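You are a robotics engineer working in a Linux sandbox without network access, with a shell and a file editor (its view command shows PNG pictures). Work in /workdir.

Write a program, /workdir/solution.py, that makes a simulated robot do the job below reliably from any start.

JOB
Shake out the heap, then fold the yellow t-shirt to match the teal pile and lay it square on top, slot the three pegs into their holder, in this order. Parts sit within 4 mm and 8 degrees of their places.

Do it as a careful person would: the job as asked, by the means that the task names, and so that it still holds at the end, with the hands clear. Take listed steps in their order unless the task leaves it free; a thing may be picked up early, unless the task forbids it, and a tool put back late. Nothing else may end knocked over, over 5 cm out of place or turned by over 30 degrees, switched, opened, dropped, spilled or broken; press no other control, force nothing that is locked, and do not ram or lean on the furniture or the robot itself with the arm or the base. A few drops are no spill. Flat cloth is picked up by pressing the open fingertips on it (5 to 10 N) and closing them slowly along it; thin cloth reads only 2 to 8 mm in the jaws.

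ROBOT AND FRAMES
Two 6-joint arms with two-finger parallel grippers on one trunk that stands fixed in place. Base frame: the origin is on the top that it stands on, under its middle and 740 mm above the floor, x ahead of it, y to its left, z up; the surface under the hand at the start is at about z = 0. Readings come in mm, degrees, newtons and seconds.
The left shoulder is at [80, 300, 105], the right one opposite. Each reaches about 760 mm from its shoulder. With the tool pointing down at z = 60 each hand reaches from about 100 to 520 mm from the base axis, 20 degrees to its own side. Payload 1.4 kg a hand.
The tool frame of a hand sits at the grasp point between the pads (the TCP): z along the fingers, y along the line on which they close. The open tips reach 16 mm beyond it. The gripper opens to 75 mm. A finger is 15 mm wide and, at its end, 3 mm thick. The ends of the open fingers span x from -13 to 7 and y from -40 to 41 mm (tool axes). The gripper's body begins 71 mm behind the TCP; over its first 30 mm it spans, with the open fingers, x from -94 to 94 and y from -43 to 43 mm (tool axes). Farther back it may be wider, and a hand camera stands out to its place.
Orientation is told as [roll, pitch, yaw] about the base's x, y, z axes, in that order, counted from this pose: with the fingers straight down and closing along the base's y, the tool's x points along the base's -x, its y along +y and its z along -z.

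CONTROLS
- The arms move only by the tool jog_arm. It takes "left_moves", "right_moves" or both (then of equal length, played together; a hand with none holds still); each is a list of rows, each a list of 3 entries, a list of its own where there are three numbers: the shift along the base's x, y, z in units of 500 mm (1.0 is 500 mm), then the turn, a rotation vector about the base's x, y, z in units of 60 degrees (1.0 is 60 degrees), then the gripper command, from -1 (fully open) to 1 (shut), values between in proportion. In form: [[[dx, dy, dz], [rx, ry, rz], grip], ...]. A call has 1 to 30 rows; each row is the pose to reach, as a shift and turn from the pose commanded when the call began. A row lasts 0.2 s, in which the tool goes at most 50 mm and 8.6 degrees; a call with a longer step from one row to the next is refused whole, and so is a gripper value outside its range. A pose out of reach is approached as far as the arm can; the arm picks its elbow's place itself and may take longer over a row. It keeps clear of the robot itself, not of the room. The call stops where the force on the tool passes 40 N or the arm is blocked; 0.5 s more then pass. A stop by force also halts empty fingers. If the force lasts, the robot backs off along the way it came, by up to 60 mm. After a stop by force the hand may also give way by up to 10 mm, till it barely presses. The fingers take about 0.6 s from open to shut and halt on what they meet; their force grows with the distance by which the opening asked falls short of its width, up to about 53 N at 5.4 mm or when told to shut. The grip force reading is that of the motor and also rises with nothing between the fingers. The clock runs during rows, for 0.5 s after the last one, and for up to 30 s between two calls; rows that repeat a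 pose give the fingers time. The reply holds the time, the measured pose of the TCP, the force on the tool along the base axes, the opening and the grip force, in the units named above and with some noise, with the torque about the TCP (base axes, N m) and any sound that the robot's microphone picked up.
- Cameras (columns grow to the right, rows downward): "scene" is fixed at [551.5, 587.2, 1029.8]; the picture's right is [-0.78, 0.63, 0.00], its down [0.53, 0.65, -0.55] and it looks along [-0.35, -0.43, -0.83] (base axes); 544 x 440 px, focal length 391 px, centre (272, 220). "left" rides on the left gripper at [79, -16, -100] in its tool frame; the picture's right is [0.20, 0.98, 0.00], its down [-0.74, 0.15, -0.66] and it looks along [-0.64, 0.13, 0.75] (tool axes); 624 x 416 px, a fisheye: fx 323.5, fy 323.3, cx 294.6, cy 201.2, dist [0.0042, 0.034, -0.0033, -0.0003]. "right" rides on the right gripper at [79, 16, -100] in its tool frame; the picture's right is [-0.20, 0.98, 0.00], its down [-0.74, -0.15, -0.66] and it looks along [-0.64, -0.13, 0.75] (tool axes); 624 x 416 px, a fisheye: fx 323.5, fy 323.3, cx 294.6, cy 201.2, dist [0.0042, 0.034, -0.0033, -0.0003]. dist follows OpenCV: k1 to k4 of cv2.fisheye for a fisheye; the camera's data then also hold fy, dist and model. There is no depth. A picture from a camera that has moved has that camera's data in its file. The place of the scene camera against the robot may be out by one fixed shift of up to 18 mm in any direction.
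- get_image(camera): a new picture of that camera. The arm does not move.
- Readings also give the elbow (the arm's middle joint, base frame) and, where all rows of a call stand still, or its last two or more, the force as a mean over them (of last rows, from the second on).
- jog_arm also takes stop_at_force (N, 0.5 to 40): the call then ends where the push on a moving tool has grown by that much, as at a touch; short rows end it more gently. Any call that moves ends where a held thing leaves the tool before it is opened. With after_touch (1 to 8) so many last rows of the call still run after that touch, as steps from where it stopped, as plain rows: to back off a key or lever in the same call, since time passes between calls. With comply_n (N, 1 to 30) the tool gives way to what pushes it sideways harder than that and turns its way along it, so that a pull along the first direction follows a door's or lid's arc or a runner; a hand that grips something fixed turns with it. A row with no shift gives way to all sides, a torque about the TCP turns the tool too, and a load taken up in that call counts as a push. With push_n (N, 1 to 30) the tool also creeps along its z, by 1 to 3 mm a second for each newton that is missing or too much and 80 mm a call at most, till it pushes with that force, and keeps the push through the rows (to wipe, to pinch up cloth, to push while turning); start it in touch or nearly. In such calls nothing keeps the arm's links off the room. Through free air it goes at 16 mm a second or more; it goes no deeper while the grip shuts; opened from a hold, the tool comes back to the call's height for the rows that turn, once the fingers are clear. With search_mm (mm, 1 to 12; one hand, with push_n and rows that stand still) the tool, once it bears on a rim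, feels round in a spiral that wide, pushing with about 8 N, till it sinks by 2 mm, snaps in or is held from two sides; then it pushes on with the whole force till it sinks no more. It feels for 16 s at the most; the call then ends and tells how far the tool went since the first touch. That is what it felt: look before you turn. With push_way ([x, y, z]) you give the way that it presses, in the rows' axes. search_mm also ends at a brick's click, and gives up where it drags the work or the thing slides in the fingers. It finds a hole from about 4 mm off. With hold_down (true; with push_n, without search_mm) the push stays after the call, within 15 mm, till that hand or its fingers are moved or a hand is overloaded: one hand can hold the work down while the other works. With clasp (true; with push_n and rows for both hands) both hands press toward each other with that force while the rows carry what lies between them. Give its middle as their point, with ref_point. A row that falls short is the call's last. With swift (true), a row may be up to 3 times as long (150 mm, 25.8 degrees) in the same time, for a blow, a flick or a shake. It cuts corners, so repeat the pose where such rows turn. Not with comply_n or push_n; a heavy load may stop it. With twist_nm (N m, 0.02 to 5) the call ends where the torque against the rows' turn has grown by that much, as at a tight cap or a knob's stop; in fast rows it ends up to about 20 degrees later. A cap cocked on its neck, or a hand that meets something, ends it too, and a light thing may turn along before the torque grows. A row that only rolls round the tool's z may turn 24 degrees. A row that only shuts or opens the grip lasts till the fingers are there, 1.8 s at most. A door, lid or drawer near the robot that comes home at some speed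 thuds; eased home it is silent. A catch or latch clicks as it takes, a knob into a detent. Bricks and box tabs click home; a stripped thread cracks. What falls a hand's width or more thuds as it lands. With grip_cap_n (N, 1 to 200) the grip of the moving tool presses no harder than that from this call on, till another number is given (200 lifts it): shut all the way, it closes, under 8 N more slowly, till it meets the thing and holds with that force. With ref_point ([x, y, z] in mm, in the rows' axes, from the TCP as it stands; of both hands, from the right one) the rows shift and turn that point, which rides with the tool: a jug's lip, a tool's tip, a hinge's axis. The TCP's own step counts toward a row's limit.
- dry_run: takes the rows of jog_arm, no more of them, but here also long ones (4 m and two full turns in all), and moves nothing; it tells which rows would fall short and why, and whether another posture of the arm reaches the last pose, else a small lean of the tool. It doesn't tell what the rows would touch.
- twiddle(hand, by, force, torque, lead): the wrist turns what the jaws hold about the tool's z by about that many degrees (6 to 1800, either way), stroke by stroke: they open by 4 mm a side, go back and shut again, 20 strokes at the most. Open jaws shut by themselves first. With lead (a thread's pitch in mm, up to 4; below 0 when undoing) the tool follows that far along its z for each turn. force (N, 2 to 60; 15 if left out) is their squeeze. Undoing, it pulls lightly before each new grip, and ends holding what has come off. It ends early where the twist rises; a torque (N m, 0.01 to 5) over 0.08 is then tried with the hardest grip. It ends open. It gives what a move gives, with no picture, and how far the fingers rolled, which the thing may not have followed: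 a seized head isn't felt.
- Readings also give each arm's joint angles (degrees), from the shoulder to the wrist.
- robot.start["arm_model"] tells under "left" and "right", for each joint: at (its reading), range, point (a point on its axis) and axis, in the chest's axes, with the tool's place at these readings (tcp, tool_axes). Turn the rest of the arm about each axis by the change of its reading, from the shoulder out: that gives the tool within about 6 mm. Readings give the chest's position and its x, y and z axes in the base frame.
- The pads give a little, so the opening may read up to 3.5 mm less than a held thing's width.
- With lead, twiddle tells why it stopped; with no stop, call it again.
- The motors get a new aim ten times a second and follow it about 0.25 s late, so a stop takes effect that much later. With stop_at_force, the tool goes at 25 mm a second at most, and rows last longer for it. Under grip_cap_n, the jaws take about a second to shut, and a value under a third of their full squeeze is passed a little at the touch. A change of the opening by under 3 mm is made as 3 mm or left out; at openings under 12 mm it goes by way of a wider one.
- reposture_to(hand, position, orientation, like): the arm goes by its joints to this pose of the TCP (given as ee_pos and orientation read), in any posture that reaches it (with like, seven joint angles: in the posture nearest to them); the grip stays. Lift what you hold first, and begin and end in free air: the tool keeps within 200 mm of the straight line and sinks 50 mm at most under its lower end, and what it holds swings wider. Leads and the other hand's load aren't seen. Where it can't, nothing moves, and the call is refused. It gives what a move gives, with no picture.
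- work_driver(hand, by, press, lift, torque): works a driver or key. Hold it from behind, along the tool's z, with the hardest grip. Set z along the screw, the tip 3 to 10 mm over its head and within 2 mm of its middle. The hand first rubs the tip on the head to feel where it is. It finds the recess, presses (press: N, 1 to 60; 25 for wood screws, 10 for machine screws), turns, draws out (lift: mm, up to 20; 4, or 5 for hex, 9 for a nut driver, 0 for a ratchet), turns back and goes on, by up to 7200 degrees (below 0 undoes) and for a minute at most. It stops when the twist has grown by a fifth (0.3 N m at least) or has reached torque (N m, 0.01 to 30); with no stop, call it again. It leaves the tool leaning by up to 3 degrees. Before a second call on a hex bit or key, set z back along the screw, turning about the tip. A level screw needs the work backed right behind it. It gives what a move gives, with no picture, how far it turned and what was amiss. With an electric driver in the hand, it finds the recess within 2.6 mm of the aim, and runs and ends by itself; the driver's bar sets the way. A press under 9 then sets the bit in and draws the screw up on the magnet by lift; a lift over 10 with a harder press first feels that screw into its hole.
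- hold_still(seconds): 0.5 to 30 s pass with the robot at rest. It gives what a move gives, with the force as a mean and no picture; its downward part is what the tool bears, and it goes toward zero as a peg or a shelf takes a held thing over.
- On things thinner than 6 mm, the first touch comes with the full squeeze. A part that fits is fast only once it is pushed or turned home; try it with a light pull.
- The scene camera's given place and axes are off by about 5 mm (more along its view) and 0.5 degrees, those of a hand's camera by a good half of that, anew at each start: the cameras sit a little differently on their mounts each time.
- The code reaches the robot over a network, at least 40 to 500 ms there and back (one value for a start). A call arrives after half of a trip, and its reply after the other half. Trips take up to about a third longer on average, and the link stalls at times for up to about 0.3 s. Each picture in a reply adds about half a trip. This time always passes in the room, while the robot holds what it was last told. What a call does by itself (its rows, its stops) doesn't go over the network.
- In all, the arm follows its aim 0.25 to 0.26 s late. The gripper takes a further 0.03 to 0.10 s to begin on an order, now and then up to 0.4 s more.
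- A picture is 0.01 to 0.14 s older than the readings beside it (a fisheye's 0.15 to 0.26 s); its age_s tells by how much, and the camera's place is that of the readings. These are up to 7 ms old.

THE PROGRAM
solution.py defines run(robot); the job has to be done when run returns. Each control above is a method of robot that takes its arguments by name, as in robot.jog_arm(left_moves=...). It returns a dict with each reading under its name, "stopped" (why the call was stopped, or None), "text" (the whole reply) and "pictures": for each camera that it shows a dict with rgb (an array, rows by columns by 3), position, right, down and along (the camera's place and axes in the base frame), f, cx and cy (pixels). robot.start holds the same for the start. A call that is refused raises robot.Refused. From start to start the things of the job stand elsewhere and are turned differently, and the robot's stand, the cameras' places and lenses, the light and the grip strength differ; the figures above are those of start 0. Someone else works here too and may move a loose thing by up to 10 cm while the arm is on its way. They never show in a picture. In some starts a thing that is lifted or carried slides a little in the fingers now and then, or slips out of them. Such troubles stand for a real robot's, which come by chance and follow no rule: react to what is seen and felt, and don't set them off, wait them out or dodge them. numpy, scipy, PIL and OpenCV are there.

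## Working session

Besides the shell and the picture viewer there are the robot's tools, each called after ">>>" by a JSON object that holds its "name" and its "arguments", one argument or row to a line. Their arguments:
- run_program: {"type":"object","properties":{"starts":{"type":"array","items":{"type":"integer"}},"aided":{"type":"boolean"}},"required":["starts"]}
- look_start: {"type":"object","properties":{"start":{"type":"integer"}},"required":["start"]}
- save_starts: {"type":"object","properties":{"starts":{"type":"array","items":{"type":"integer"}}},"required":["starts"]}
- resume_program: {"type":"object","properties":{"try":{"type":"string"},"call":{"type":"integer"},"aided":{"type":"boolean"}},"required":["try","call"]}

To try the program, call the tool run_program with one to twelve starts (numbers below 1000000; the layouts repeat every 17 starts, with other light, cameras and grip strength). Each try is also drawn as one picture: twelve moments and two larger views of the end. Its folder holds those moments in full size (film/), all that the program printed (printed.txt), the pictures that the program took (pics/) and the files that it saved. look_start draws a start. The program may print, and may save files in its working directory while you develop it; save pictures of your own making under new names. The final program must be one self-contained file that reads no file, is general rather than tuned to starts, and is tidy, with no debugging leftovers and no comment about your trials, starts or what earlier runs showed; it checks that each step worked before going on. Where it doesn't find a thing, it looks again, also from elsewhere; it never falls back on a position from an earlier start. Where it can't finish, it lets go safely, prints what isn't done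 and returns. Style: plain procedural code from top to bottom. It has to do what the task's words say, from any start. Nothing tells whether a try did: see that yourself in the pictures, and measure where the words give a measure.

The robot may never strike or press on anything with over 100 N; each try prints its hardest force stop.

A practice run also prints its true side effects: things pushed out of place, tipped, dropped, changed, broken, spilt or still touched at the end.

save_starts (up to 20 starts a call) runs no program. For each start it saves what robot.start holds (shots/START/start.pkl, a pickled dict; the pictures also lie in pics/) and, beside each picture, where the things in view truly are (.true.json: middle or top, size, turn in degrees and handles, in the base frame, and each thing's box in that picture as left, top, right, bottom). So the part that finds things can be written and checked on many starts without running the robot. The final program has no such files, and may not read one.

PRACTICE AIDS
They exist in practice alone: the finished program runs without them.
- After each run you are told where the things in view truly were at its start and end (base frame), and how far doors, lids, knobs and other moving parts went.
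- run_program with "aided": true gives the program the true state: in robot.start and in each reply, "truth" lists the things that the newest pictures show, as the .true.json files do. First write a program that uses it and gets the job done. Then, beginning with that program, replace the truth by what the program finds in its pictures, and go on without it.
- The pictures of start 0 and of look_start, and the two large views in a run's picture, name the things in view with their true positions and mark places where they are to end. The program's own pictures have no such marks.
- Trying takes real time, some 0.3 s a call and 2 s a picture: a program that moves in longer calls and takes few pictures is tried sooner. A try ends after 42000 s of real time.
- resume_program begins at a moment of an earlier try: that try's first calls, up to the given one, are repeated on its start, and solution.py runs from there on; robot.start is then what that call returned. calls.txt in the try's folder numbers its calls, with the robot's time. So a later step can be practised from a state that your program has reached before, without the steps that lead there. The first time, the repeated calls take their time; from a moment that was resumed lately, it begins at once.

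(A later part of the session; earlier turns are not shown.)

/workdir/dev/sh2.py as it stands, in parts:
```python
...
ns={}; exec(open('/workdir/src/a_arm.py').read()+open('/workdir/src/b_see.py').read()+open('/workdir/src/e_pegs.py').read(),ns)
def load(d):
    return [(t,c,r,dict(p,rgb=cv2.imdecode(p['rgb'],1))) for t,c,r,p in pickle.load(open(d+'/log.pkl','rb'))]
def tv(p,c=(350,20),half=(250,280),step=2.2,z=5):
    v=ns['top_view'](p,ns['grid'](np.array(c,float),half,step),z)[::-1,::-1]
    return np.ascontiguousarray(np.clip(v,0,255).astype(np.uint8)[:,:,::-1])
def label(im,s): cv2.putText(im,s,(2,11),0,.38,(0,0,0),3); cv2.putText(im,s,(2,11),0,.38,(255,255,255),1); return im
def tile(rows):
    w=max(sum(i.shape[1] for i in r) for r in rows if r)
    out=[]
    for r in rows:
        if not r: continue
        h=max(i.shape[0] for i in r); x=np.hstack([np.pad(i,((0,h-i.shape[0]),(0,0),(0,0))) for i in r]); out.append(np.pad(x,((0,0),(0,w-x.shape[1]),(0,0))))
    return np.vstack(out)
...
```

>>> {"name": "run_program", "arguments": {
  "starts": [1,4,8,13,15,16,18,21,25,30,32,33],
  "aided": true
}}

```text
start 1: the program ran to its end; ended at 342 s after 195 calls; force stops 0; side effects: none; picture: runs/031_start1/film.png
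truly, at the start (base frame, mm): yellow t-shirt middle [347.0, 174.0, 33.0], its own corners (two of the hem, then the upper outer ends) [[412.0, 177.0, 2.0], [357.0, 179.0, 1.0], [319.0, 272.0, 1.0], [404.0, 96.0, 6.0]], the middle of its top edge [265.0, 180.0, 2.0], 20% lying open; peg holder middle [500.0, -392.0, 8.0], turned 86.0 degrees; red peg middle [501.0, -587.0, 17.0], turned 93.0 degrees; red peg middle [498.0, -540.0, 17.0], turned 93.0 degrees; red peg middle [496.0, -493.0, 17.0], turned 93.0 degrees; folded teal t-shirt middle [275.0, -494.0, 39.0], turned 96.0 degrees; folded teal t-shirt middle [274.0, -501.0, 18.0], turned 93.0 degrees; laundry board middle [278.0, -497.0, 4.0], turned 95.0 degrees; checked napkin middle [223.0, -722.0, 25.0], its own corners [[254.0, -725.0, 1.0], [195.0, -649.0, 5.0], [148.0, -725.0, 39.0], [313.0, -754.0, 2.0]], 20% lying open; clothes peg board middle [498.0, -540.0, 4.0], turned 93.0 degrees
truly, at the end (base frame, mm): yellow t-shirt middle [284.0, -499.0, 64.0], its own corners (two of the hem, then the upper outer ends) [[195.0, -576.0, 56.0], [190.0, -464.0, 65.0], [248.0, -521.0, 71.0], [270.0, -522.0, 66.0]], the middle of its top edge [182.0, -493.0, 56.0], 26% lying open; peg holder middle [500.0, -392.0, 8.0], turned 86.0 degrees; red peg middle [501.0, -587.0, 17.0], turned 93.0 degrees; red peg middle [498.0, -540.0, 17.0], turned 93.0 degrees; red peg middle [496.0, -493.0, 17.0], turned 93.0 degrees; folded teal t-shirt middle [275.0, -494.0, 39.0], turned 95.0 degrees; folded teal t-shirt middle [275.0, -501.0, 18.0], turned 93.0 degrees; laundry board middle [278.0, -497.0, 4.0], turned 95.0 degrees; checked napkin middle [223.0, -722.0, 25.0], its own corners [[254.0, -725.0, 1.0], [195.0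, -649.0, 5.0], [148.0, -725.0, 39.0], [313.0, -754.0, 2.0]], 20% lying open; clothes peg board middle [498.0, -540.0, 4.0], turned 93.0 degrees

start 4: the program ran to its end; ended at 273 s after 192 calls; force stops 0; side effects: none; picture: runs/031_start4/film.png
truly, at the start (base frame, mm): yellow t-shirt middle [347.0, 174.0, 33.0], its own corners (two of the hem, then the upper outer ends) [[412.0, 177.0, 2.0], [357.0, 179.0, 1.0], [319.0, 272.0, 1.0], [404.0, 96.0, 6.0]], the middle of its top edge [265.0, 180.0, 2.0], 20% lying open; peg holder middle [497.0, -395.0, 8.0], turned 90.0 degrees; red peg middle [499.0, -588.0, 17.0], turned 90.0 degrees; red peg middle [499.0, -541.0, 17.0], turned 90.0 degrees; red peg middle [499.0, -494.0, 17.0], turned 90.0 degrees; folded teal t-shirt middle [277.0, -469.0, 39.0], turned 95.0 degrees; folded teal t-shirt middle [276.0, -475.0, 18.0], turned 93.0 degrees; laundry board middle [280.0, -471.0, 4.0], turned 94.0 degrees; checked napkin middle [223.0, -722.0, 25.0], its own corners [[254.0, -725.0, 1.0], [195.0, -649.0, 5.0], [148.0, -725.0, 39.0], [313.0, -754.0, 2.0]], 20% lying open; clothes peg board middle [499.0, -541.0, 4.0], turned 90.0 degrees
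truly, at the end (base frame, mm): yellow t-shirt middle [278.0, -474.0, 65.0], its own corners (two of the hem, then the upper outer ends) [[194.0, -535.0, 55.0], [202.0, -434.0, 58.0], [255.0, -493.0, 75.0], [201.0, -488.0, 57.0]], the middle of its top edge [169.0, -470.0, 57.0], 27% lying open; peg holder middle [497.0, -395.0, 8.0], turned 90.0 degrees; red peg middle [499.0, -588.0, 17.0], turned 90.0 degrees; red peg middle [499.0, -541.0, 17.0], turned 90.0 degrees; red peg middle [499.0, -494.0, 17.0], turned 90.0 degrees; folded teal t-shirt middle [277.0, -470.0, 39.0], turned 94.0 degrees; folded teal t-shirt middle [277.0, -479.0, 18.0], turned 94.0 degrees; laundry board middle [280.0, -471.0, 4.0], turned 94.0 degrees; checked napkin middle [223.0, -722.0, 25.0], its own corners [[254.0, -725.0, 1.0], [195.0, -649.0, 5.0], [148.0, -725.0, 39.0], [313.0, -754.0, 2.0]], 20% lying open; clothes peg board middle [499.0, -541.0, 4.0], turned 90.0 degrees

start 8: the program ran to its end; ended at 269 s after 197 calls; force stops 0; side effects: none; picture: runs/031_start8/film.png
truly, at the start (base frame, mm): yellow t-shirt middle [347.0, 174.0, 33.0], its own corners (two of the hem, then the upper outer ends) [[412.0, 177.0, 2.0], [357.0, 179.0, 1.0], [319.0, 272.0, 1.0], [404.0, 96.0, 6.0]], the middle of its top edge [265.0, 180.0, 2.0], 20% lying open; peg holder middle [497.0, -396.0, 8.0], turned 86.0 degrees; red peg middle [497.0, -587.0, 17.0], turned 90.0 degrees; red peg middle [497.0, -540.0, 17.0], turned 90.0 degrees; red peg middle [497.0, -493.0, 17.0], turned 90.0 degrees; folded teal t-shirt middle [284.0, -476.0, 39.0], turned 95.0 degrees; folded teal t-shirt middle [283.0, -482.0, 18.0], turned 92.0 degrees; laundry board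 middle [287.0, -479.0, 4.0], turned 93.0 degrees; checked napkin middle [223.0, -722.0, 25.0], its own corners [[254.0, -725.0, 1.0], [195.0, -649.0, 5.0], [148.0, -725.0, 39.0], [313.0, -754.0, 2.0]], 20% lying open; clothes peg board middle [497.0, -540.0, 4.0], turned 90.0 degrees
truly, at the end (base frame, mm): yellow t-shirt middle [294.0, -481.0, 63.0], its own corners (two of the hem, then the upper outer ends) [[200.0, -549.0, 56.0], [187.0, -459.0, 60.0], [246.0, -473.0, 55.0], [285.0, -503.0, 61.0]], the middle of its top edge [192.0, -459.0, 63.0], 28% lying open; peg holder middle [497.0, -396.0, 8.0], turned 86.0 degrees; red peg middle [497.0, -587.0, 17.0], turned 90.0 degrees; red peg middle [497.0, -540.0, 17.0], turned 90.0 degrees; red peg middle [497.0, -493.0, 17.0], turned 90.0 degrees; checked napkin middle [223.0, -722.0, 25.0], its own corners [[254.0, -725.0, 1.0], [195.0, -649.0, 5.0], [148.0, -725.0, 39.0], [313.0, -754.0, 2.0]], 20% lying open; folded teal t-shirt middle [284.0, -476.0, 39.0], turned 94.0 degrees; folded teal t-shirt middle [283.0, -482.0, 18.0], turned 92.0 degrees; laundry board middle [287.0, -479.0, 4.0], turned 93.0 degrees

start 13: the program ran to its end; ended at 299 s after 178 calls; force stops 0; side effects: none; picture: runs/031_start13/film.png
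truly, at the start (base frame, mm): yellow t-shirt middle [347.0, 174.0, 33.0], its own corners (two of the hem, then the upper outer ends) [[412.0, 177.0, 2.0], [357.0, 179.0, 1.0], [319.0, 272.0, 1.0], [404.0, 96.0, 6.0]], the middle of its top edge [265.0, 180.0, 2.0], 20% lying open; peg holder middle [505.0, -397.0, 8.0], turned 88.0 degrees; red peg middle [489.0, -597.0, 17.0], turned 89.0 degrees; red peg middle [489.0, -550.0, 17.0], turned 89.0 degrees; red peg middle [490.0, -503.0, 17.0], turned 89.0 degrees; folded teal t-shirt middle [279.0, -495.0, 39.0], turned 89.0 degrees; folded teal t-shirt middle [280.0, -497.0, 18.0], turned 87.0 degrees; laundry board middle [281.0, -498.0, 4.0], turned 88.0 degrees; checked napkin middle [223.0, -722.0, 25.0], its own corners [[254.0, -725.0, 1.0], [195.0, -649.0, 5.0], [148.0, -725.0, 39.0], [313.0, -754.0, 2.0]], 20% lying open; clothes peg board middle [489.0, -550.0, 4.0], turned 89.0 degrees
truly, at the end (base frame, mm): yellow t-shirt middle [276.0, -498.0, 65.0], its own corners (two of the hem, then the upper outer ends) [[175.0, -550.0, 57.0], [182.0, -453.0, 65.0], [232.0, -534.0, 68.0], [281.0, -513.0, 54.0]], the middle of its top edge [170.0, -482.0, 57.0], 26% lying open; peg holder middle [505.0, -397.0, 8.0], turned 88.0 degrees; red peg middle [489.0, -597.0, 17.0], turned 89.0 degrees; red peg middle [489.0, -550.0, 17.0], turned 89.0 degrees; red peg middle [490.0, -503.0, 17.0], turned 89.0 degrees

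start 15: the program ran to its end; ended at 273 s after 182 calls; force stops 0; side effects: none; picture: runs/031_start15/film.png
truly, at the start (base frame, mm): yellow t-shirt middle [347.0, 174.0, 33.0], its own corners (two of the hem, then the upper outer ends) [[412.0, 177.0, 2.0], [357.0, 179.0, 1.0], [319.0, 272.0, 1.0], [404.0, 96.0, 6.0]], the middle of its top edge [265.0, 180.0, 2.0], 20% lying open; peg holder middle [497.0, -395.0, 8.0], turned 90.0 degrees; red peg middle [497.0, -587.0, 17.0], turned 90.0 degrees; red peg middle [497.0, -540.0, 17.0], turned 90.0 degrees; red peg middle [497.0, -493.0, 17.0], turned 90.0 degrees; folded teal t-shirt middle [290.0, -496.0, 39.0], turned 89.0 degrees; folded teal t-shirt middle [291.0, -498.0, 18.0], turned 87.0 degrees; laundry board middle [292.0, -499.0, 4.0], turned 88.0 degrees; checked napkin middle [223.0, -722.0, 25.0], its own corners [[254.0, -725.0, 1.0], [195.0, -649.0, 5.0], [148.0, -725.0, 39.0], [313.0, -754.0, 2.0]], 20% lying open; clothes peg board middle [497.0, -540.0, 4.0], turned 90.0 degrees
truly, at the end (base frame, mm): yellow t-shirt middle [295.0, -498.0, 64.0], its own corners (two of the hem, then the upper outer ends) [[193.0, -520.0, 60.0], [185.0, -463.0, 65.0], [291.0, -564.0, 65.0], [316.0, -518.0, 64.0]], the middle of its top edge [190.0, -495.0, 57.0], 25% lying open; peg holder middle [497.0, -395.0, 8.0], turned 90.0 degrees; red peg middle [497.0, -587.0, 17.0], turned 90.0 degrees; red peg middle [497.0, -540.0, 17.0], turned 90.0 degrees; red peg middle [497.0, -493.0, 17.0], turned 90.0 degrees; checked napkin middle [223.0, -722.0, 25.0], its own corners [[254.0, -725.0, 1.0], [195.0, -649.0, 5.0], [148.0, -725.0, 39.0], [313.0, -754.0, 2.0]],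 20% lying open; folded teal t-shirt middle [290.0, -496.0, 39.0], turned 89.0 degrees; folded teal t-shirt middle [291.0, -498.0, 18.0], turned 87.0 degrees; laundry board middle [292.0, -499.0, 4.0], turned 88.0 degrees

start 16: the program ran to its end; ended at 258 s after 184 calls; force stops 0; side effects: none; picture: runs/031_start16/film.png
truly, at the start (base frame, mm): yellow t-shirt middle [347.0, 174.0, 33.0], its own corners (two of the hem, then the upper outer ends) [[412.0, 177.0, 2.0], [357.0, 179.0, 1.0], [319.0, 272.0, 1.0], [404.0, 96.0, 6.0]], the middle of its top edge [265.0, 180.0, 2.0], 20% lying open; peg holder middle [497.0, -395.0, 8.0], turned 90.0 degrees; red peg middle [507.0, -586.0, 17.0], turned 89.0 degrees; red peg middle [508.0, -539.0, 17.0], turned 89.0 degrees; red peg middle [508.0, -492.0, 17.0], turned 89.0 degrees; folded teal t-shirt middle [274.0, -451.0, 39.0], turned 97.0 degrees; folded teal t-shirt middle [274.0, -458.0, 18.0], turned 95.0 degrees; laundry board middle [278.0, -453.0, 4.0], turned 96.0 degrees; checked napkin middle [223.0, -722.0, 25.0], its own corners [[254.0, -725.0, 1.0], [195.0, -649.0, 5.0], [148.0, -725.0, 39.0], [313.0, -754.0, 2.0]], 20% lying open; clothes peg board middle [508.0, -539.0, 4.0], turned 89.0 degrees
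truly, at the end (base frame, mm): yellow t-shirt middle [277.0, -456.0, 63.0], its own corners (two of the hem, then the upper outer ends) [[179.0, -538.0, 58.0], [166.0, -448.0, 60.0], [264.0, -490.0, 66.0], [313.0, -477.0, 59.0]], the middle of its top edge [178.0, -465.0, 57.0], 27% lying open; peg holder middle [497.0, -395.0, 8.0], turned 90.0 degrees; red peg middle [507.0, -586.0, 17.0], turned 89.0 degrees; red peg middle [508.0, -539.0, 17.0], turned 89.0 degrees; red peg middle [508.0, -492.0, 17.0], turned 89.0 degrees; folded teal t-shirt middle [274.0, -449.0, 39.0], turned 96.0 degrees; folded teal t-shirt middle [274.0, -458.0, 18.0], turned 95.0 degrees; laundry board middle [278.0, -453.0, 4.0], turned 96.0 degrees; checked napkin middle [223.0, -722.0, 25.0], its own corners [[254.0, -725.0, 1.0], [195.0, -649.0, 5.0], [148.0, -725.0, 39.0], [313.0, -754.0, 2.0]], 20% lying open; clothes peg board middle [508.0, -539.0, 4.0], turned 89.0 degrees

start 18: the program ran to its end; ended at 272 s after 179 calls; force stops 0; side effects: none; picture: runs/031_start18/film.png
truly, at the start (base frame, mm): yellow t-shirt middle [347.0, 174.0, 33.0], its own corners (two of the hem, then the upper outer ends) [[412.0, 177.0, 2.0], [357.0, 179.0, 1.0], [319.0, 272.0, 1.0], [404.0, 96.0, 6.0]], the middle of its top edge [265.0, 180.0, 2.0], 20% lying open; peg holder middle [500.0, -392.0, 8.0], turned 86.0 degrees; red peg middle [501.0, -587.0, 17.0], turned 93.0 degrees; red peg middle [498.0, -540.0, 17.0], turned 93.0 degrees; red peg middle [496.0, -493.0, 17.0], turned 93.0 degrees; folded teal t-shirt middle [275.0, -494.0, 39.0], turned 96.0 degrees; folded teal t-shirt middle [274.0, -501.0, 18.0], turned 93.0 degrees; laundry board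 middle [278.0, -497.0, 4.0], turned 95.0 degrees; checked napkin middle [223.0, -722.0, 25.0], its own corners [[254.0, -725.0, 1.0], [195.0, -649.0, 5.0], [148.0, -725.0, 39.0], [313.0, -754.0, 2.0]], 20% lying open; clothes peg board middle [498.0, -540.0, 4.0], turned 93.0 degrees
truly, at the end (base frame, mm): yellow t-shirt middle [286.0, -492.0, 65.0], its own corners (two of the hem, then the upper outer ends) [[170.0, -560.0, 58.0], [148.0, -489.0, 59.0], [309.0, -493.0, 74.0], [331.0, -479.0, 66.0]], the middle of its top edge [206.0, -501.0, 62.0], 27% lying open; peg holder middle [500.0, -392.0, 8.0], turned 86.0 degrees; red peg middle [501.0, -587.0, 17.0], turned 93.0 degrees; red peg middle [498.0, -540.0, 17.0], turned 93.0 degrees; red peg middle [496.0, -493.0, 17.0], turned 93.0 degrees; folded teal t-shirt middle [275.0, -494.0, 39.0], turned 96.0 degrees; folded teal t-shirt middle [275.0, -501.0, 18.0], turned 93.0 degrees; laundry board middle [278.0, -497.0, 4.0], turned 95.0 degrees; checked napkin middle [223.0, -722.0, 25.0], its own corners [[254.0, -725.0, 1.0], [195.0, -649.0, 5.0], [148.0, -725.0, 39.0], [313.0, -754.0, 2.0]], 20% lying open; clothes peg board middle [498.0, -540.0, 4.0], turned 93.0 degrees

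start 21: the program crashed; ended at 228 s after 164 calls; force stops 0; side effects: tee is still touched; picture: runs/031_start21/film.png
truly, at the start (base frame, mm): yellow t-shirt middle [347.0, 174.0, 33.0], its own corners (two of the hem, then the upper outer ends) [[412.0, 177.0, 2.0], [357.0, 179.0, 1.0], [319.0, 272.0, 1.0], [404.0, 96.0, 6.0]], the middle of its top edge [265.0, 180.0, 2.0], 20% lying open; peg holder middle [497.0, -395.0, 8.0], turned 90.0 degrees; red peg middle [499.0, -588.0, 17.0], turned 90.0 degrees; red peg middle [499.0, -541.0, 17.0], turned 90.0 degrees; red peg middle [499.0, -494.0, 17.0], turned 90.0 degrees; folded teal t-shirt middle [277.0, -469.0, 39.0], turned 95.0 degrees; folded teal t-shirt middle [276.0, -475.0, 18.0], turned 93.0 degrees; laundry board middle [280.0, -471.0, 4.0], turned 94.0 degrees; checked napkin middle [223.0, -722.0, 25.0], its own corners [[254.0, -725.0, 1.0], [195.0, -649.0, 5.0], [148.0, -725.0, 39.0], [313.0, -754.0, 2.0]], 20% lying open; clothes peg board middle [499.0, -541.0, 4.0], turned 90.0 degrees
truly, at the end (base frame, mm): yellow t-shirt middle [199.0, -423.0, 154.0], its own corners (two of the hem, then the upper outer ends) [[151.0, -469.0, 66.0], [140.0, -402.0, 79.0], [187.0, -446.0, 163.0], [219.0, -440.0, 152.0]], the middle of its top edge [135.0, -443.0, 97.0], 17% lying open; peg holder middle [497.0, -395.0, 8.0], turned 90.0 degrees; red peg middle [499.0, -588.0, 17.0], turned 90.0 degrees; red peg middle [499.0, -541.0, 17.0], turned 90.0 degrees; red peg middle [499.0, -494.0, 17.0], turned 90.0 degrees; folded teal t-shirt middle [277.0, -469.0, 39.0], turned 95.0 degrees; folded teal t-shirt middle [276.0, -475.0, 18.0], turned 93.0 degrees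; laundry board middle [280.0, -471.0, 4.0], turned 94.0 degrees; checked napkin middle [223.0, -722.0, 25.0], its own corners [[254.0, -725.0, 1.0], [195.0, -649.0, 5.0], [148.0, -725.0, 39.0], [313.0, -754.0, 2.0]], 20% lying open; clothes peg board middle [499.0, -541.0, 4.0], turned 90.0 degrees
Traceback (most recent call last):
  File "solution.py", line 1710, in run
    try: job()
         ~~~^^
  File "solution.py", line 1701, in job
    pile = stack(points, packet)
  File "solution.py", line 1204, in stack
    carry([station(0, -along * 5, 45, 15, 35), station(0, -along * lift * .6, drop * 0.6, 55, 45), station(0, -along * lift, drop + 15, 85, 50),
    ~~~~~^^^^^^^^^^^^^^^^^^^^^^^^^^^^^^^^^^^^^^^^^^^^^^^^^^^^^^^^^^^^^^^^^^^^^^^^^^^^^^^^^^^^^^^^^^^^^^^^^^^^^^^^^^^^^^^^^^^^^^^^^^^^^^^^^^^^^^^
  File "solution.py", line 756, in carry
    stopped = go(*route, **options)
  File "solution.py", line 279, in go
    return play(rows, **options)
  File "solution.py", line 256, in play
    reply = state["readings"] = state["robot"].jog_arm(**moves, **options)
                                ~~~~~~~~~~~~~~~~~~~~~~^^^^^^^^^^^^^^^^^^^^
Refused: the controller broke the call off; the robot may have moved

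start 25: the program ran to its end; ended at 280 s after 198 calls; force stops 0; side effects: none; picture: runs/031_start25/film.png
truly, at the start (base frame, mm): yellow t-shirt middle [347.0, 174.0, 33.0], its own corners (two of the hem, then the upper outer ends) [[412.0, 177.0, 2.0], [357.0, 179.0, 1.0], [319.0, 272.0, 1.0], [404.0, 96.0, 6.0]], the middle of its top edge [265.0, 180.0, 2.0], 20% lying open; peg holder middle [497.0, -396.0, 8.0], turned 86.0 degrees; red peg middle [497.0, -587.0, 17.0], turned 90.0 degrees; red peg middle [497.0, -540.0, 17.0], turned 90.0 degrees; red peg middle [497.0, -493.0, 17.0], turned 90.0 degrees; folded teal t-shirt middle [284.0, -476.0, 39.0], turned 95.0 degrees; folded teal t-shirt middle [283.0, -482.0, 18.0], turned 92.0 degrees; laundry board middle [287.0, -479.0, 4.0], turned 93.0 degrees; checked napkin middle [223.0, -722.0, 25.0], its own corners [[254.0, -725.0, 1.0], [195.0, -649.0, 5.0], [148.0, -725.0, 39.0], [313.0, -754.0, 2.0]], 20% lying open; clothes peg board middle [497.0, -540.0, 4.0], turned 90.0 degrees
truly, at the end (base frame, mm): yellow t-shirt middle [269.0, -463.0, 69.0], its own corners (two of the hem, then the upper outer ends) [[224.0, -367.0, 37.0], [190.0, -443.0, 72.0], [227.0, -500.0, 68.0], [239.0, -545.0, 51.0]], the middle of its top edge [197.0, -462.0, 66.0], 21% lying open; peg holder middle [497.0, -396.0, 8.0], turned 86.0 degrees; red peg middle [497.0, -587.0, 17.0], turned 90.0 degrees; red peg middle [497.0, -540.0, 17.0], turned 90.0 degrees; red peg middle [497.0, -493.0, 17.0], turned 90.0 degrees

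start 30: the program ran to its end; ended at 241 s after 178 calls; force stops 0; side effects: none; picture: runs/031_start30/film.png
truly, at the start (base frame, mm): yellow t-shirt middle [347.0, 174.0, 33.0], its own corners (two of the hem, then the upper outer ends) [[412.0, 177.0, 2.0], [357.0, 179.0, 1.0], [319.0, 272.0, 1.0], [404.0, 96.0, 6.0]], the middle of its top edge [265.0, 180.0, 2.0], 20% lying open; peg holder middle [505.0, -397.0, 8.0], turned 88.0 degrees; red peg middle [489.0, -597.0, 17.0], turned 89.0 degrees; red peg middle [489.0, -550.0, 17.0], turned 89.0 degrees; red peg middle [490.0, -503.0, 17.0], turned 89.0 degrees; folded teal t-shirt middle [279.0, -495.0, 39.0], turned 89.0 degrees; folded teal t-shirt middle [280.0, -497.0, 18.0], turned 87.0 degrees; laundry board middle [281.0, -498.0, 4.0], turned 88.0 degrees; checked napkin middle [223.0, -722.0, 25.0], its own corners [[254.0, -725.0, 1.0], [195.0, -649.0, 5.0], [148.0, -725.0, 39.0], [313.0, -754.0, 2.0]], 20% lying open; clothes peg board middle [489.0, -550.0, 4.0], turned 89.0 degrees
truly, at the end (base frame, mm): yellow t-shirt middle [293.0, -505.0, 67.0], its own corners (two of the hem, then the upper outer ends) [[167.0, -550.0, 53.0], [169.0, -462.0, 61.0], [299.0, -502.0, 81.0], [311.0, -501.0, 67.0]], the middle of its top edge [211.0, -487.0, 69.0], 24% lying open; peg holder middle [505.0, -397.0, 8.0], turned 88.0 degrees; red peg middle [489.0, -597.0, 17.0], turned 89.0 degrees; red peg middle [489.0, -550.0, 17.0], turned 89.0 degrees; red peg middle [490.0, -503.0, 17.0], turned 89.0 degrees; folded teal t-shirt middle [279.0, -495.0, 39.0], turned 89.0 degrees; folded teal t-shirt middle [280.0, -497.0, 18.0], turned 87.0 degrees; laundry board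 middle [281.0, -498.0, 4.0], turned 88.0 degrees; checked napkin middle [223.0, -722.0, 25.0], its own corners [[254.0, -725.0, 1.0], [195.0, -649.0, 5.0], [148.0, -725.0, 39.0], [313.0, -754.0, 2.0]], 20% lying open

start 32: the program ran to its end; ended at 364 s after 200 calls; force stops 1, the hardest at 40 N; side effects: none; picture: runs/031_start32/film.png
truly, at the start (base frame, mm): yellow t-shirt middle [347.0, 174.0, 33.0], its own corners (two of the hem, then the upper outer ends) [[412.0, 177.0, 2.0], [357.0, 179.0, 1.0], [319.0, 272.0, 1.0], [404.0, 96.0, 6.0]], the middle of its top edge [265.0, 180.0, 2.0], 20% lying open; peg holder middle [497.0, -395.0, 8.0], turned 90.0 degrees; red peg middle [497.0, -587.0, 17.0], turned 90.0 degrees; red peg middle [497.0, -540.0, 17.0], turned 90.0 degrees; red peg middle [497.0, -493.0, 17.0], turned 90.0 degrees; folded teal t-shirt middle [290.0, -496.0, 39.0], turned 89.0 degrees; folded teal t-shirt middle [291.0, -498.0, 18.0], turned 87.0 degrees; laundry board middle [292.0, -499.0, 4.0], turned 88.0 degrees; checked napkin middle [223.0, -722.0, 25.0], its own corners [[254.0, -725.0, 1.0], [195.0, -649.0, 5.0], [148.0, -725.0, 39.0], [313.0, -754.0, 2.0]], 20% lying open; clothes peg board middle [497.0, -540.0, 4.0], turned 90.0 degrees
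truly, at the end (base frame, mm): yellow t-shirt middle [279.0, -499.0, 69.0], its own corners (two of the hem, then the upper outer ends) [[186.0, -553.0, 56.0], [184.0, -468.0, 59.0], [293.0, -517.0, 79.0], [288.0, -538.0, 69.0]], the middle of its top edge [183.0, -494.0, 61.0], 22% lying open; peg holder middle [497.0, -395.0, 8.0], turned 90.0 degrees; red peg middle [497.0, -587.0, 17.0], turned 90.0 degrees; red peg middle [497.0, -540.0, 17.0], turned 90.0 degrees; red peg middle [497.0, -493.0, 17.0], turned 90.0 degrees

start 33: the program ran to its end; ended at 259 s after 189 calls; force stops 0; side effects: none; picture: runs/031_start33/film.png
truly, at the start (base frame, mm): yellow t-shirt middle [347.0, 174.0, 33.0], its own corners (two of the hem, then the upper outer ends) [[412.0, 177.0, 2.0], [357.0, 179.0, 1.0], [319.0, 272.0, 1.0], [404.0, 96.0, 6.0]], the middle of its top edge [265.0, 180.0, 2.0], 20% lying open; peg holder middle [497.0, -395.0, 8.0], turned 90.0 degrees; red peg middle [507.0, -586.0, 17.0], turned 89.0 degrees; red peg middle [508.0, -539.0, 17.0], turned 89.0 degrees; red peg middle [508.0, -492.0, 17.0], turned 89.0 degrees; folded teal t-shirt middle [274.0, -451.0, 39.0], turned 97.0 degrees; folded teal t-shirt middle [274.0, -458.0, 18.0], turned 95.0 degrees; laundry board middle [278.0, -453.0, 4.0], turned 96.0 degrees; checked napkin middle [223.0, -722.0, 25.0], its own corners [[254.0, -725.0, 1.0], [195.0, -649.0, 5.0], [148.0, -725.0, 39.0], [313.0, -754.0, 2.0]], 20% lying open; clothes peg board middle [508.0, -539.0, 4.0], turned 89.0 degrees
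truly, at the end (base frame, mm): yellow t-shirt middle [272.0, -455.0, 67.0], its own corners (two of the hem, then the upper outer ends) [[169.0, -503.0, 60.0], [166.0, -442.0, 68.0], [282.0, -503.0, 69.0], [292.0, -434.0, 63.0]], the middle of its top edge [183.0, -467.0, 61.0], 23% lying open; peg holder middle [497.0, -395.0, 8.0], turned 90.0 degrees; red peg middle [507.0, -586.0, 17.0], turned 89.0 degrees; red peg middle [508.0, -539.0, 17.0], turned 89.0 degrees; red peg middle [508.0, -492.0, 17.0], turned 89.0 degrees; checked napkin middle [223.0, -722.0, 25.0], its own corners [[254.0, -725.0, 1.0], [195.0, -649.0, 5.0], [148.0, -725.0, 39.0], [313.0, -754.0, 2.0]], 20% lying open; folded teal t-shirt middle [275.0, -449.0, 39.0], turned 97.0 degrees; folded teal t-shirt middle [274.0, -458.0, 18.0], turned 95.0 degrees; laundry board middle [278.0, -453.0, 4.0], turned 96.0 degrees
```

```bash
cd /workdir; cat > dev/stk.py <<'E'
# stk.py out runs... : packet on table (hand), after stacking, after tucking, with the true pile outline
import sys; sys.path.insert(0,'/workdir/dev')
from sh2 import *
def merged(E,ctr,z,st,half=150):
    ims=[tv(e[3],ctr,(half,half),st,z) for e in E]
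    out=ims[0].copy()
    for im in ims[1:]:
        g=lambda i:(i.astype(int).max(-1)-i.min(-1)<32)&(i.max(-1)<175)|(i[...,0].astype(int)>i[...,2]+4)&(i[...,0].astype(int)>i[...,1]+4)
        m=cv2.dilate(cv2.morphologyEx(np.uint8(g(out)),cv2.MORPH_OPEN,np.ones((3,3))),np.ones((7,7)))>0
        m&=~g(im); out[m]=im[m]
    return out
rows=[]
for d in sys.argv[2:]:
    L=load(d); row=[]
    pile=[k for e in L for k in (e[2].get('truth') or []) if 'teal' in k['name'] and k['centre'][2]>30][-1]
    H=[e for e in L if re.search('fold_in_half.sharpened',e[0])]; S=[e for e in L if re.search('see_stack.sharpened',e[0])]
    for E,z in ((H[-2:],20),(S[:2],66),(S[2:][-2:],66)):
        if not E: row.append(np.zeros((261,261,3),np.uint8)); continue
        t,c,r,p=E[-1]; y=[k for k in r['truth'] if 'yellow' in k['name']][0]
        ctr=np.array(y['centre'][:2] if z<30 else pile['centre'][:2],float); st=1.15
        im=merged(E,ctr,z,st)
        px=lambda P:np.int32(np.round((150-(np.array(P)[...,:2]-ctr))/st))[...,::-1].copy()
        if z>30:
            u=ns['heading'](pile['yaw']-90); v=ns['left_of'](u)
            cv2.polylines(im,[px([ctr+u*a*114.5+v*b*94.5 for a,b in((1,1),(1,-1),(-1,-1),(-1,1))])],True,(255,0,0),1)
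        for q in px(y['corners']): cv2.circle(im,tuple(map(int,q)),2,(0,0,255),-1)
        row.append(label(im,'%s #%d top %s'%(d.split('start')[-1],r['n'],y['top_z'])))
    rows.append(row)
rows=[sum(rows[i:i+2],[]) for i in range(0,len(rows),2)]
cv2.imwrite(sys.argv[1],tile(rows),[1,90])
E
R="runs/031_start1 runs/031_start4 runs/031_start8 runs/031_start13 runs/031_start15 runs/031_start16 runs/031_start18 runs/031_start21 runs/031_start25 runs/031_start30 runs/031_start32 runs/031_start33"; python dev/stk.py /tmp/a.png $R; for d in $R; do echo $d; grep -E "  packet|STACK|  sides|SETBACK|STOPPED" $d/log.txt | cut -c1-170; done
```

```text
runs/031_start1
  packet [231.  -2.] -0.0 214.0 180.0 fill 0.9
  sides [(-132, 90), (-125, 101), (-121, 95), (-113, 93), (-94, 87), (-89, 81), (-86, 77)]
  STACK near/far -102.0 111.0 right/left -132.0 101.0 turn 3.0 212.0 232.0 fill 0.77
  sides [(-129, 101), (-169, 102), (-132, 95), (-118, 92), (-92, 86), (-89, 80), (-86, 76)]
  STACK near/far -103.0 108.0 right/left -170.0 103.0 turn 1.0 211.0 273.0 fill 0.67
runs/031_start4
  packet [240. -27.] -1.2 218.0 187.0 fill 0.89
  sides [(-97, 93), (-112, 107), (-109, 108), (-95, 105), (-93, 93), (-95, 87), (-90, 85)]
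  STACK near/far -113.0 103.0 right/left -112.0 109.0 turn -0.0 214.0 221.0 fill 0.82
  sides [(-98, 86), (-114, 95), (-111, 94), (-98, 91), (-96, 86), (-95, 84), (-97, 81)]
  STACK near/far -113.0 115.0 right/left -114.0 95.0 turn -3.0 223.0 209.0 fill 0.82
runs/031_start8
  packet [237.  10.] -0.0 214.0 188.0 fill 0.9
  sides [(-118, 98), (-120, 98), (-114, 102), (-109, 101), (-93, 99), (-94, 93), (-94, 89)]
  STACK near/far -110.0 113.0 right/left -120.0 102.0 turn 3.0 222.0 220.0 fill 0.84
  sides [(-118, 98), (-114, 99), (-106, 102), (-103, 101), (-92, 99), (-93, 93), (-93, 90)]
  STACK near/far -111.0 113.0 right/left -119.0 102.0 turn 4.0 222.0 218.0 fill 0.82
runs/031_start13
  packet [257. -11.] 5.0 204.0 190.0 fill 0.92
  sides [(-102, 102), (-98, 100), (-94, 98), (-100, 94), (-94, 88), (-90, 90), (-90, 90)]
  STACK near/far -117.0 99.0 right/left -102.0 102.0 turn 0.0 216.0 204.0 fill 0.87
runs/031_start15
  packet [235.  -1.] -1.2 204.0 180.0 fill 0.94
  sides [(-94, 86), (-102, 86), (-100, 84), (-96, 88), (-88, 90), (-82, 94), (-74, 92)]
  STACK near/far -113.0 109.0 right/left -102.0 94.0 turn 3.0 218.0 190.0 fill 0.87
runs/031_start16
  packet [243.  -7.] -1.1 228.0 200.0 fill 0.85
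  sides [(-79, 90), (-110, 95), (-116, 92), (-98, 88), (-91, 92), (-92, 93), (-93, 86)]
  STACK near/far -117.0 107.0 right/left -117.0 95.0 turn 3.0 221.0 211.0 fill 0.81
  sides [(-83, 93), (-115, 95), (-113, 95), (-95, 90), (-92, 92), (-92, 93), (-93, 88)]
  STACK near/far -115.0 112.0 right/left -115.0 96.0 turn -2.0 226.0 212.0 fill 0.83
runs/031_start18
  packet [211.  -2.] -5.2 233.0 168.0 fill 0.94
  sides [(-97, 79), (-97, 90), (-97, 81), (-90, 86), (-82, 86), (-74, 88), (-70, 88)]
  STACK near/far -126.0 107.0 right/left -97.0 90.0 turn 9.0 225.0 190.0 fill 0.85
runs/031_start21
  packet [236. -32.] -3.8 202.0 186.0 fill 0.91
runs/031_start25
  packet [231.  -1.] 1.6 211.0 175.0 fill 0.92
  sides [(-111, 108), (-123, 103), (-109, 101), (-94, 99), (-90, 99), (-48, 101), (0, 0)]
  STACK near/far -107.0 75.0 right/left -123.0 108.0 turn -3.0 180.0 230.0 fill 0.73
  sides [(-101, 104), (-106, 109), (-105, 92), (-88, 100), (-74, 100), (-52, 106), (0, 98)]
  STACK near/far -104.0 80.0 right/left -106.0 110.0 turn -1.0 183.0 215.0 fill 0.73
runs/031_start30
  packet [211. -24.] 2.6 225.0 186.0 fill 0.9
  sides [(-103, 79), (-101, 89), (-91, 89), (-97, 77), (-95, 81), (-95, 83), (-97, 77)]
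  STACK near/far -116.0 110.0 right/left -103.0 89.0 turn 2.0 226.0 191.0 fill 0.82
runs/031_start32
  packet [251.  -5.] -0.0 212.0 184.0 fill 0.9
  sides [(-103, 87), (-107, 87), (-101, 91), (-95, 95), (-89, 97), (-83, 97), (0, 0)]
  STACK near/far -112.0 76.0 right/left -107.0 97.0 turn 6.0 187.0 195.0 fill 0.89
  sides [(-104, 86), (-106, 86), (-100, 90), (-96, 94), (-92, 96), (-84, 96), (0, 0)]
  STACK near/far -114.0 74.0 right/left -106.0 96.0 turn 5.0 188.0 193.0 fill 0.89
runs/031_start33
  packet [228.  -6.] -1.0 208.0 177.0 fill 0.96
  sides [(-106, 87), (-101, 83), (-96, 78), (-94, 85), (-89, 87), (-86, 87), (-71, 41)]
  STACK near/far -116.0 81.0 right/left -106.0 87.0 turn 1.0 197.0 193.0 fill 0.87
  sides [(-105, 88), (-93, 86), (-93, 79), (-92, 86), (-88, 87), (-84, 88), (-71, 54)]
  STACK near/far -118.0 81.0 right/left -105.0 88.0 turn 1.0 198.0 193.0 fill 0.87
```

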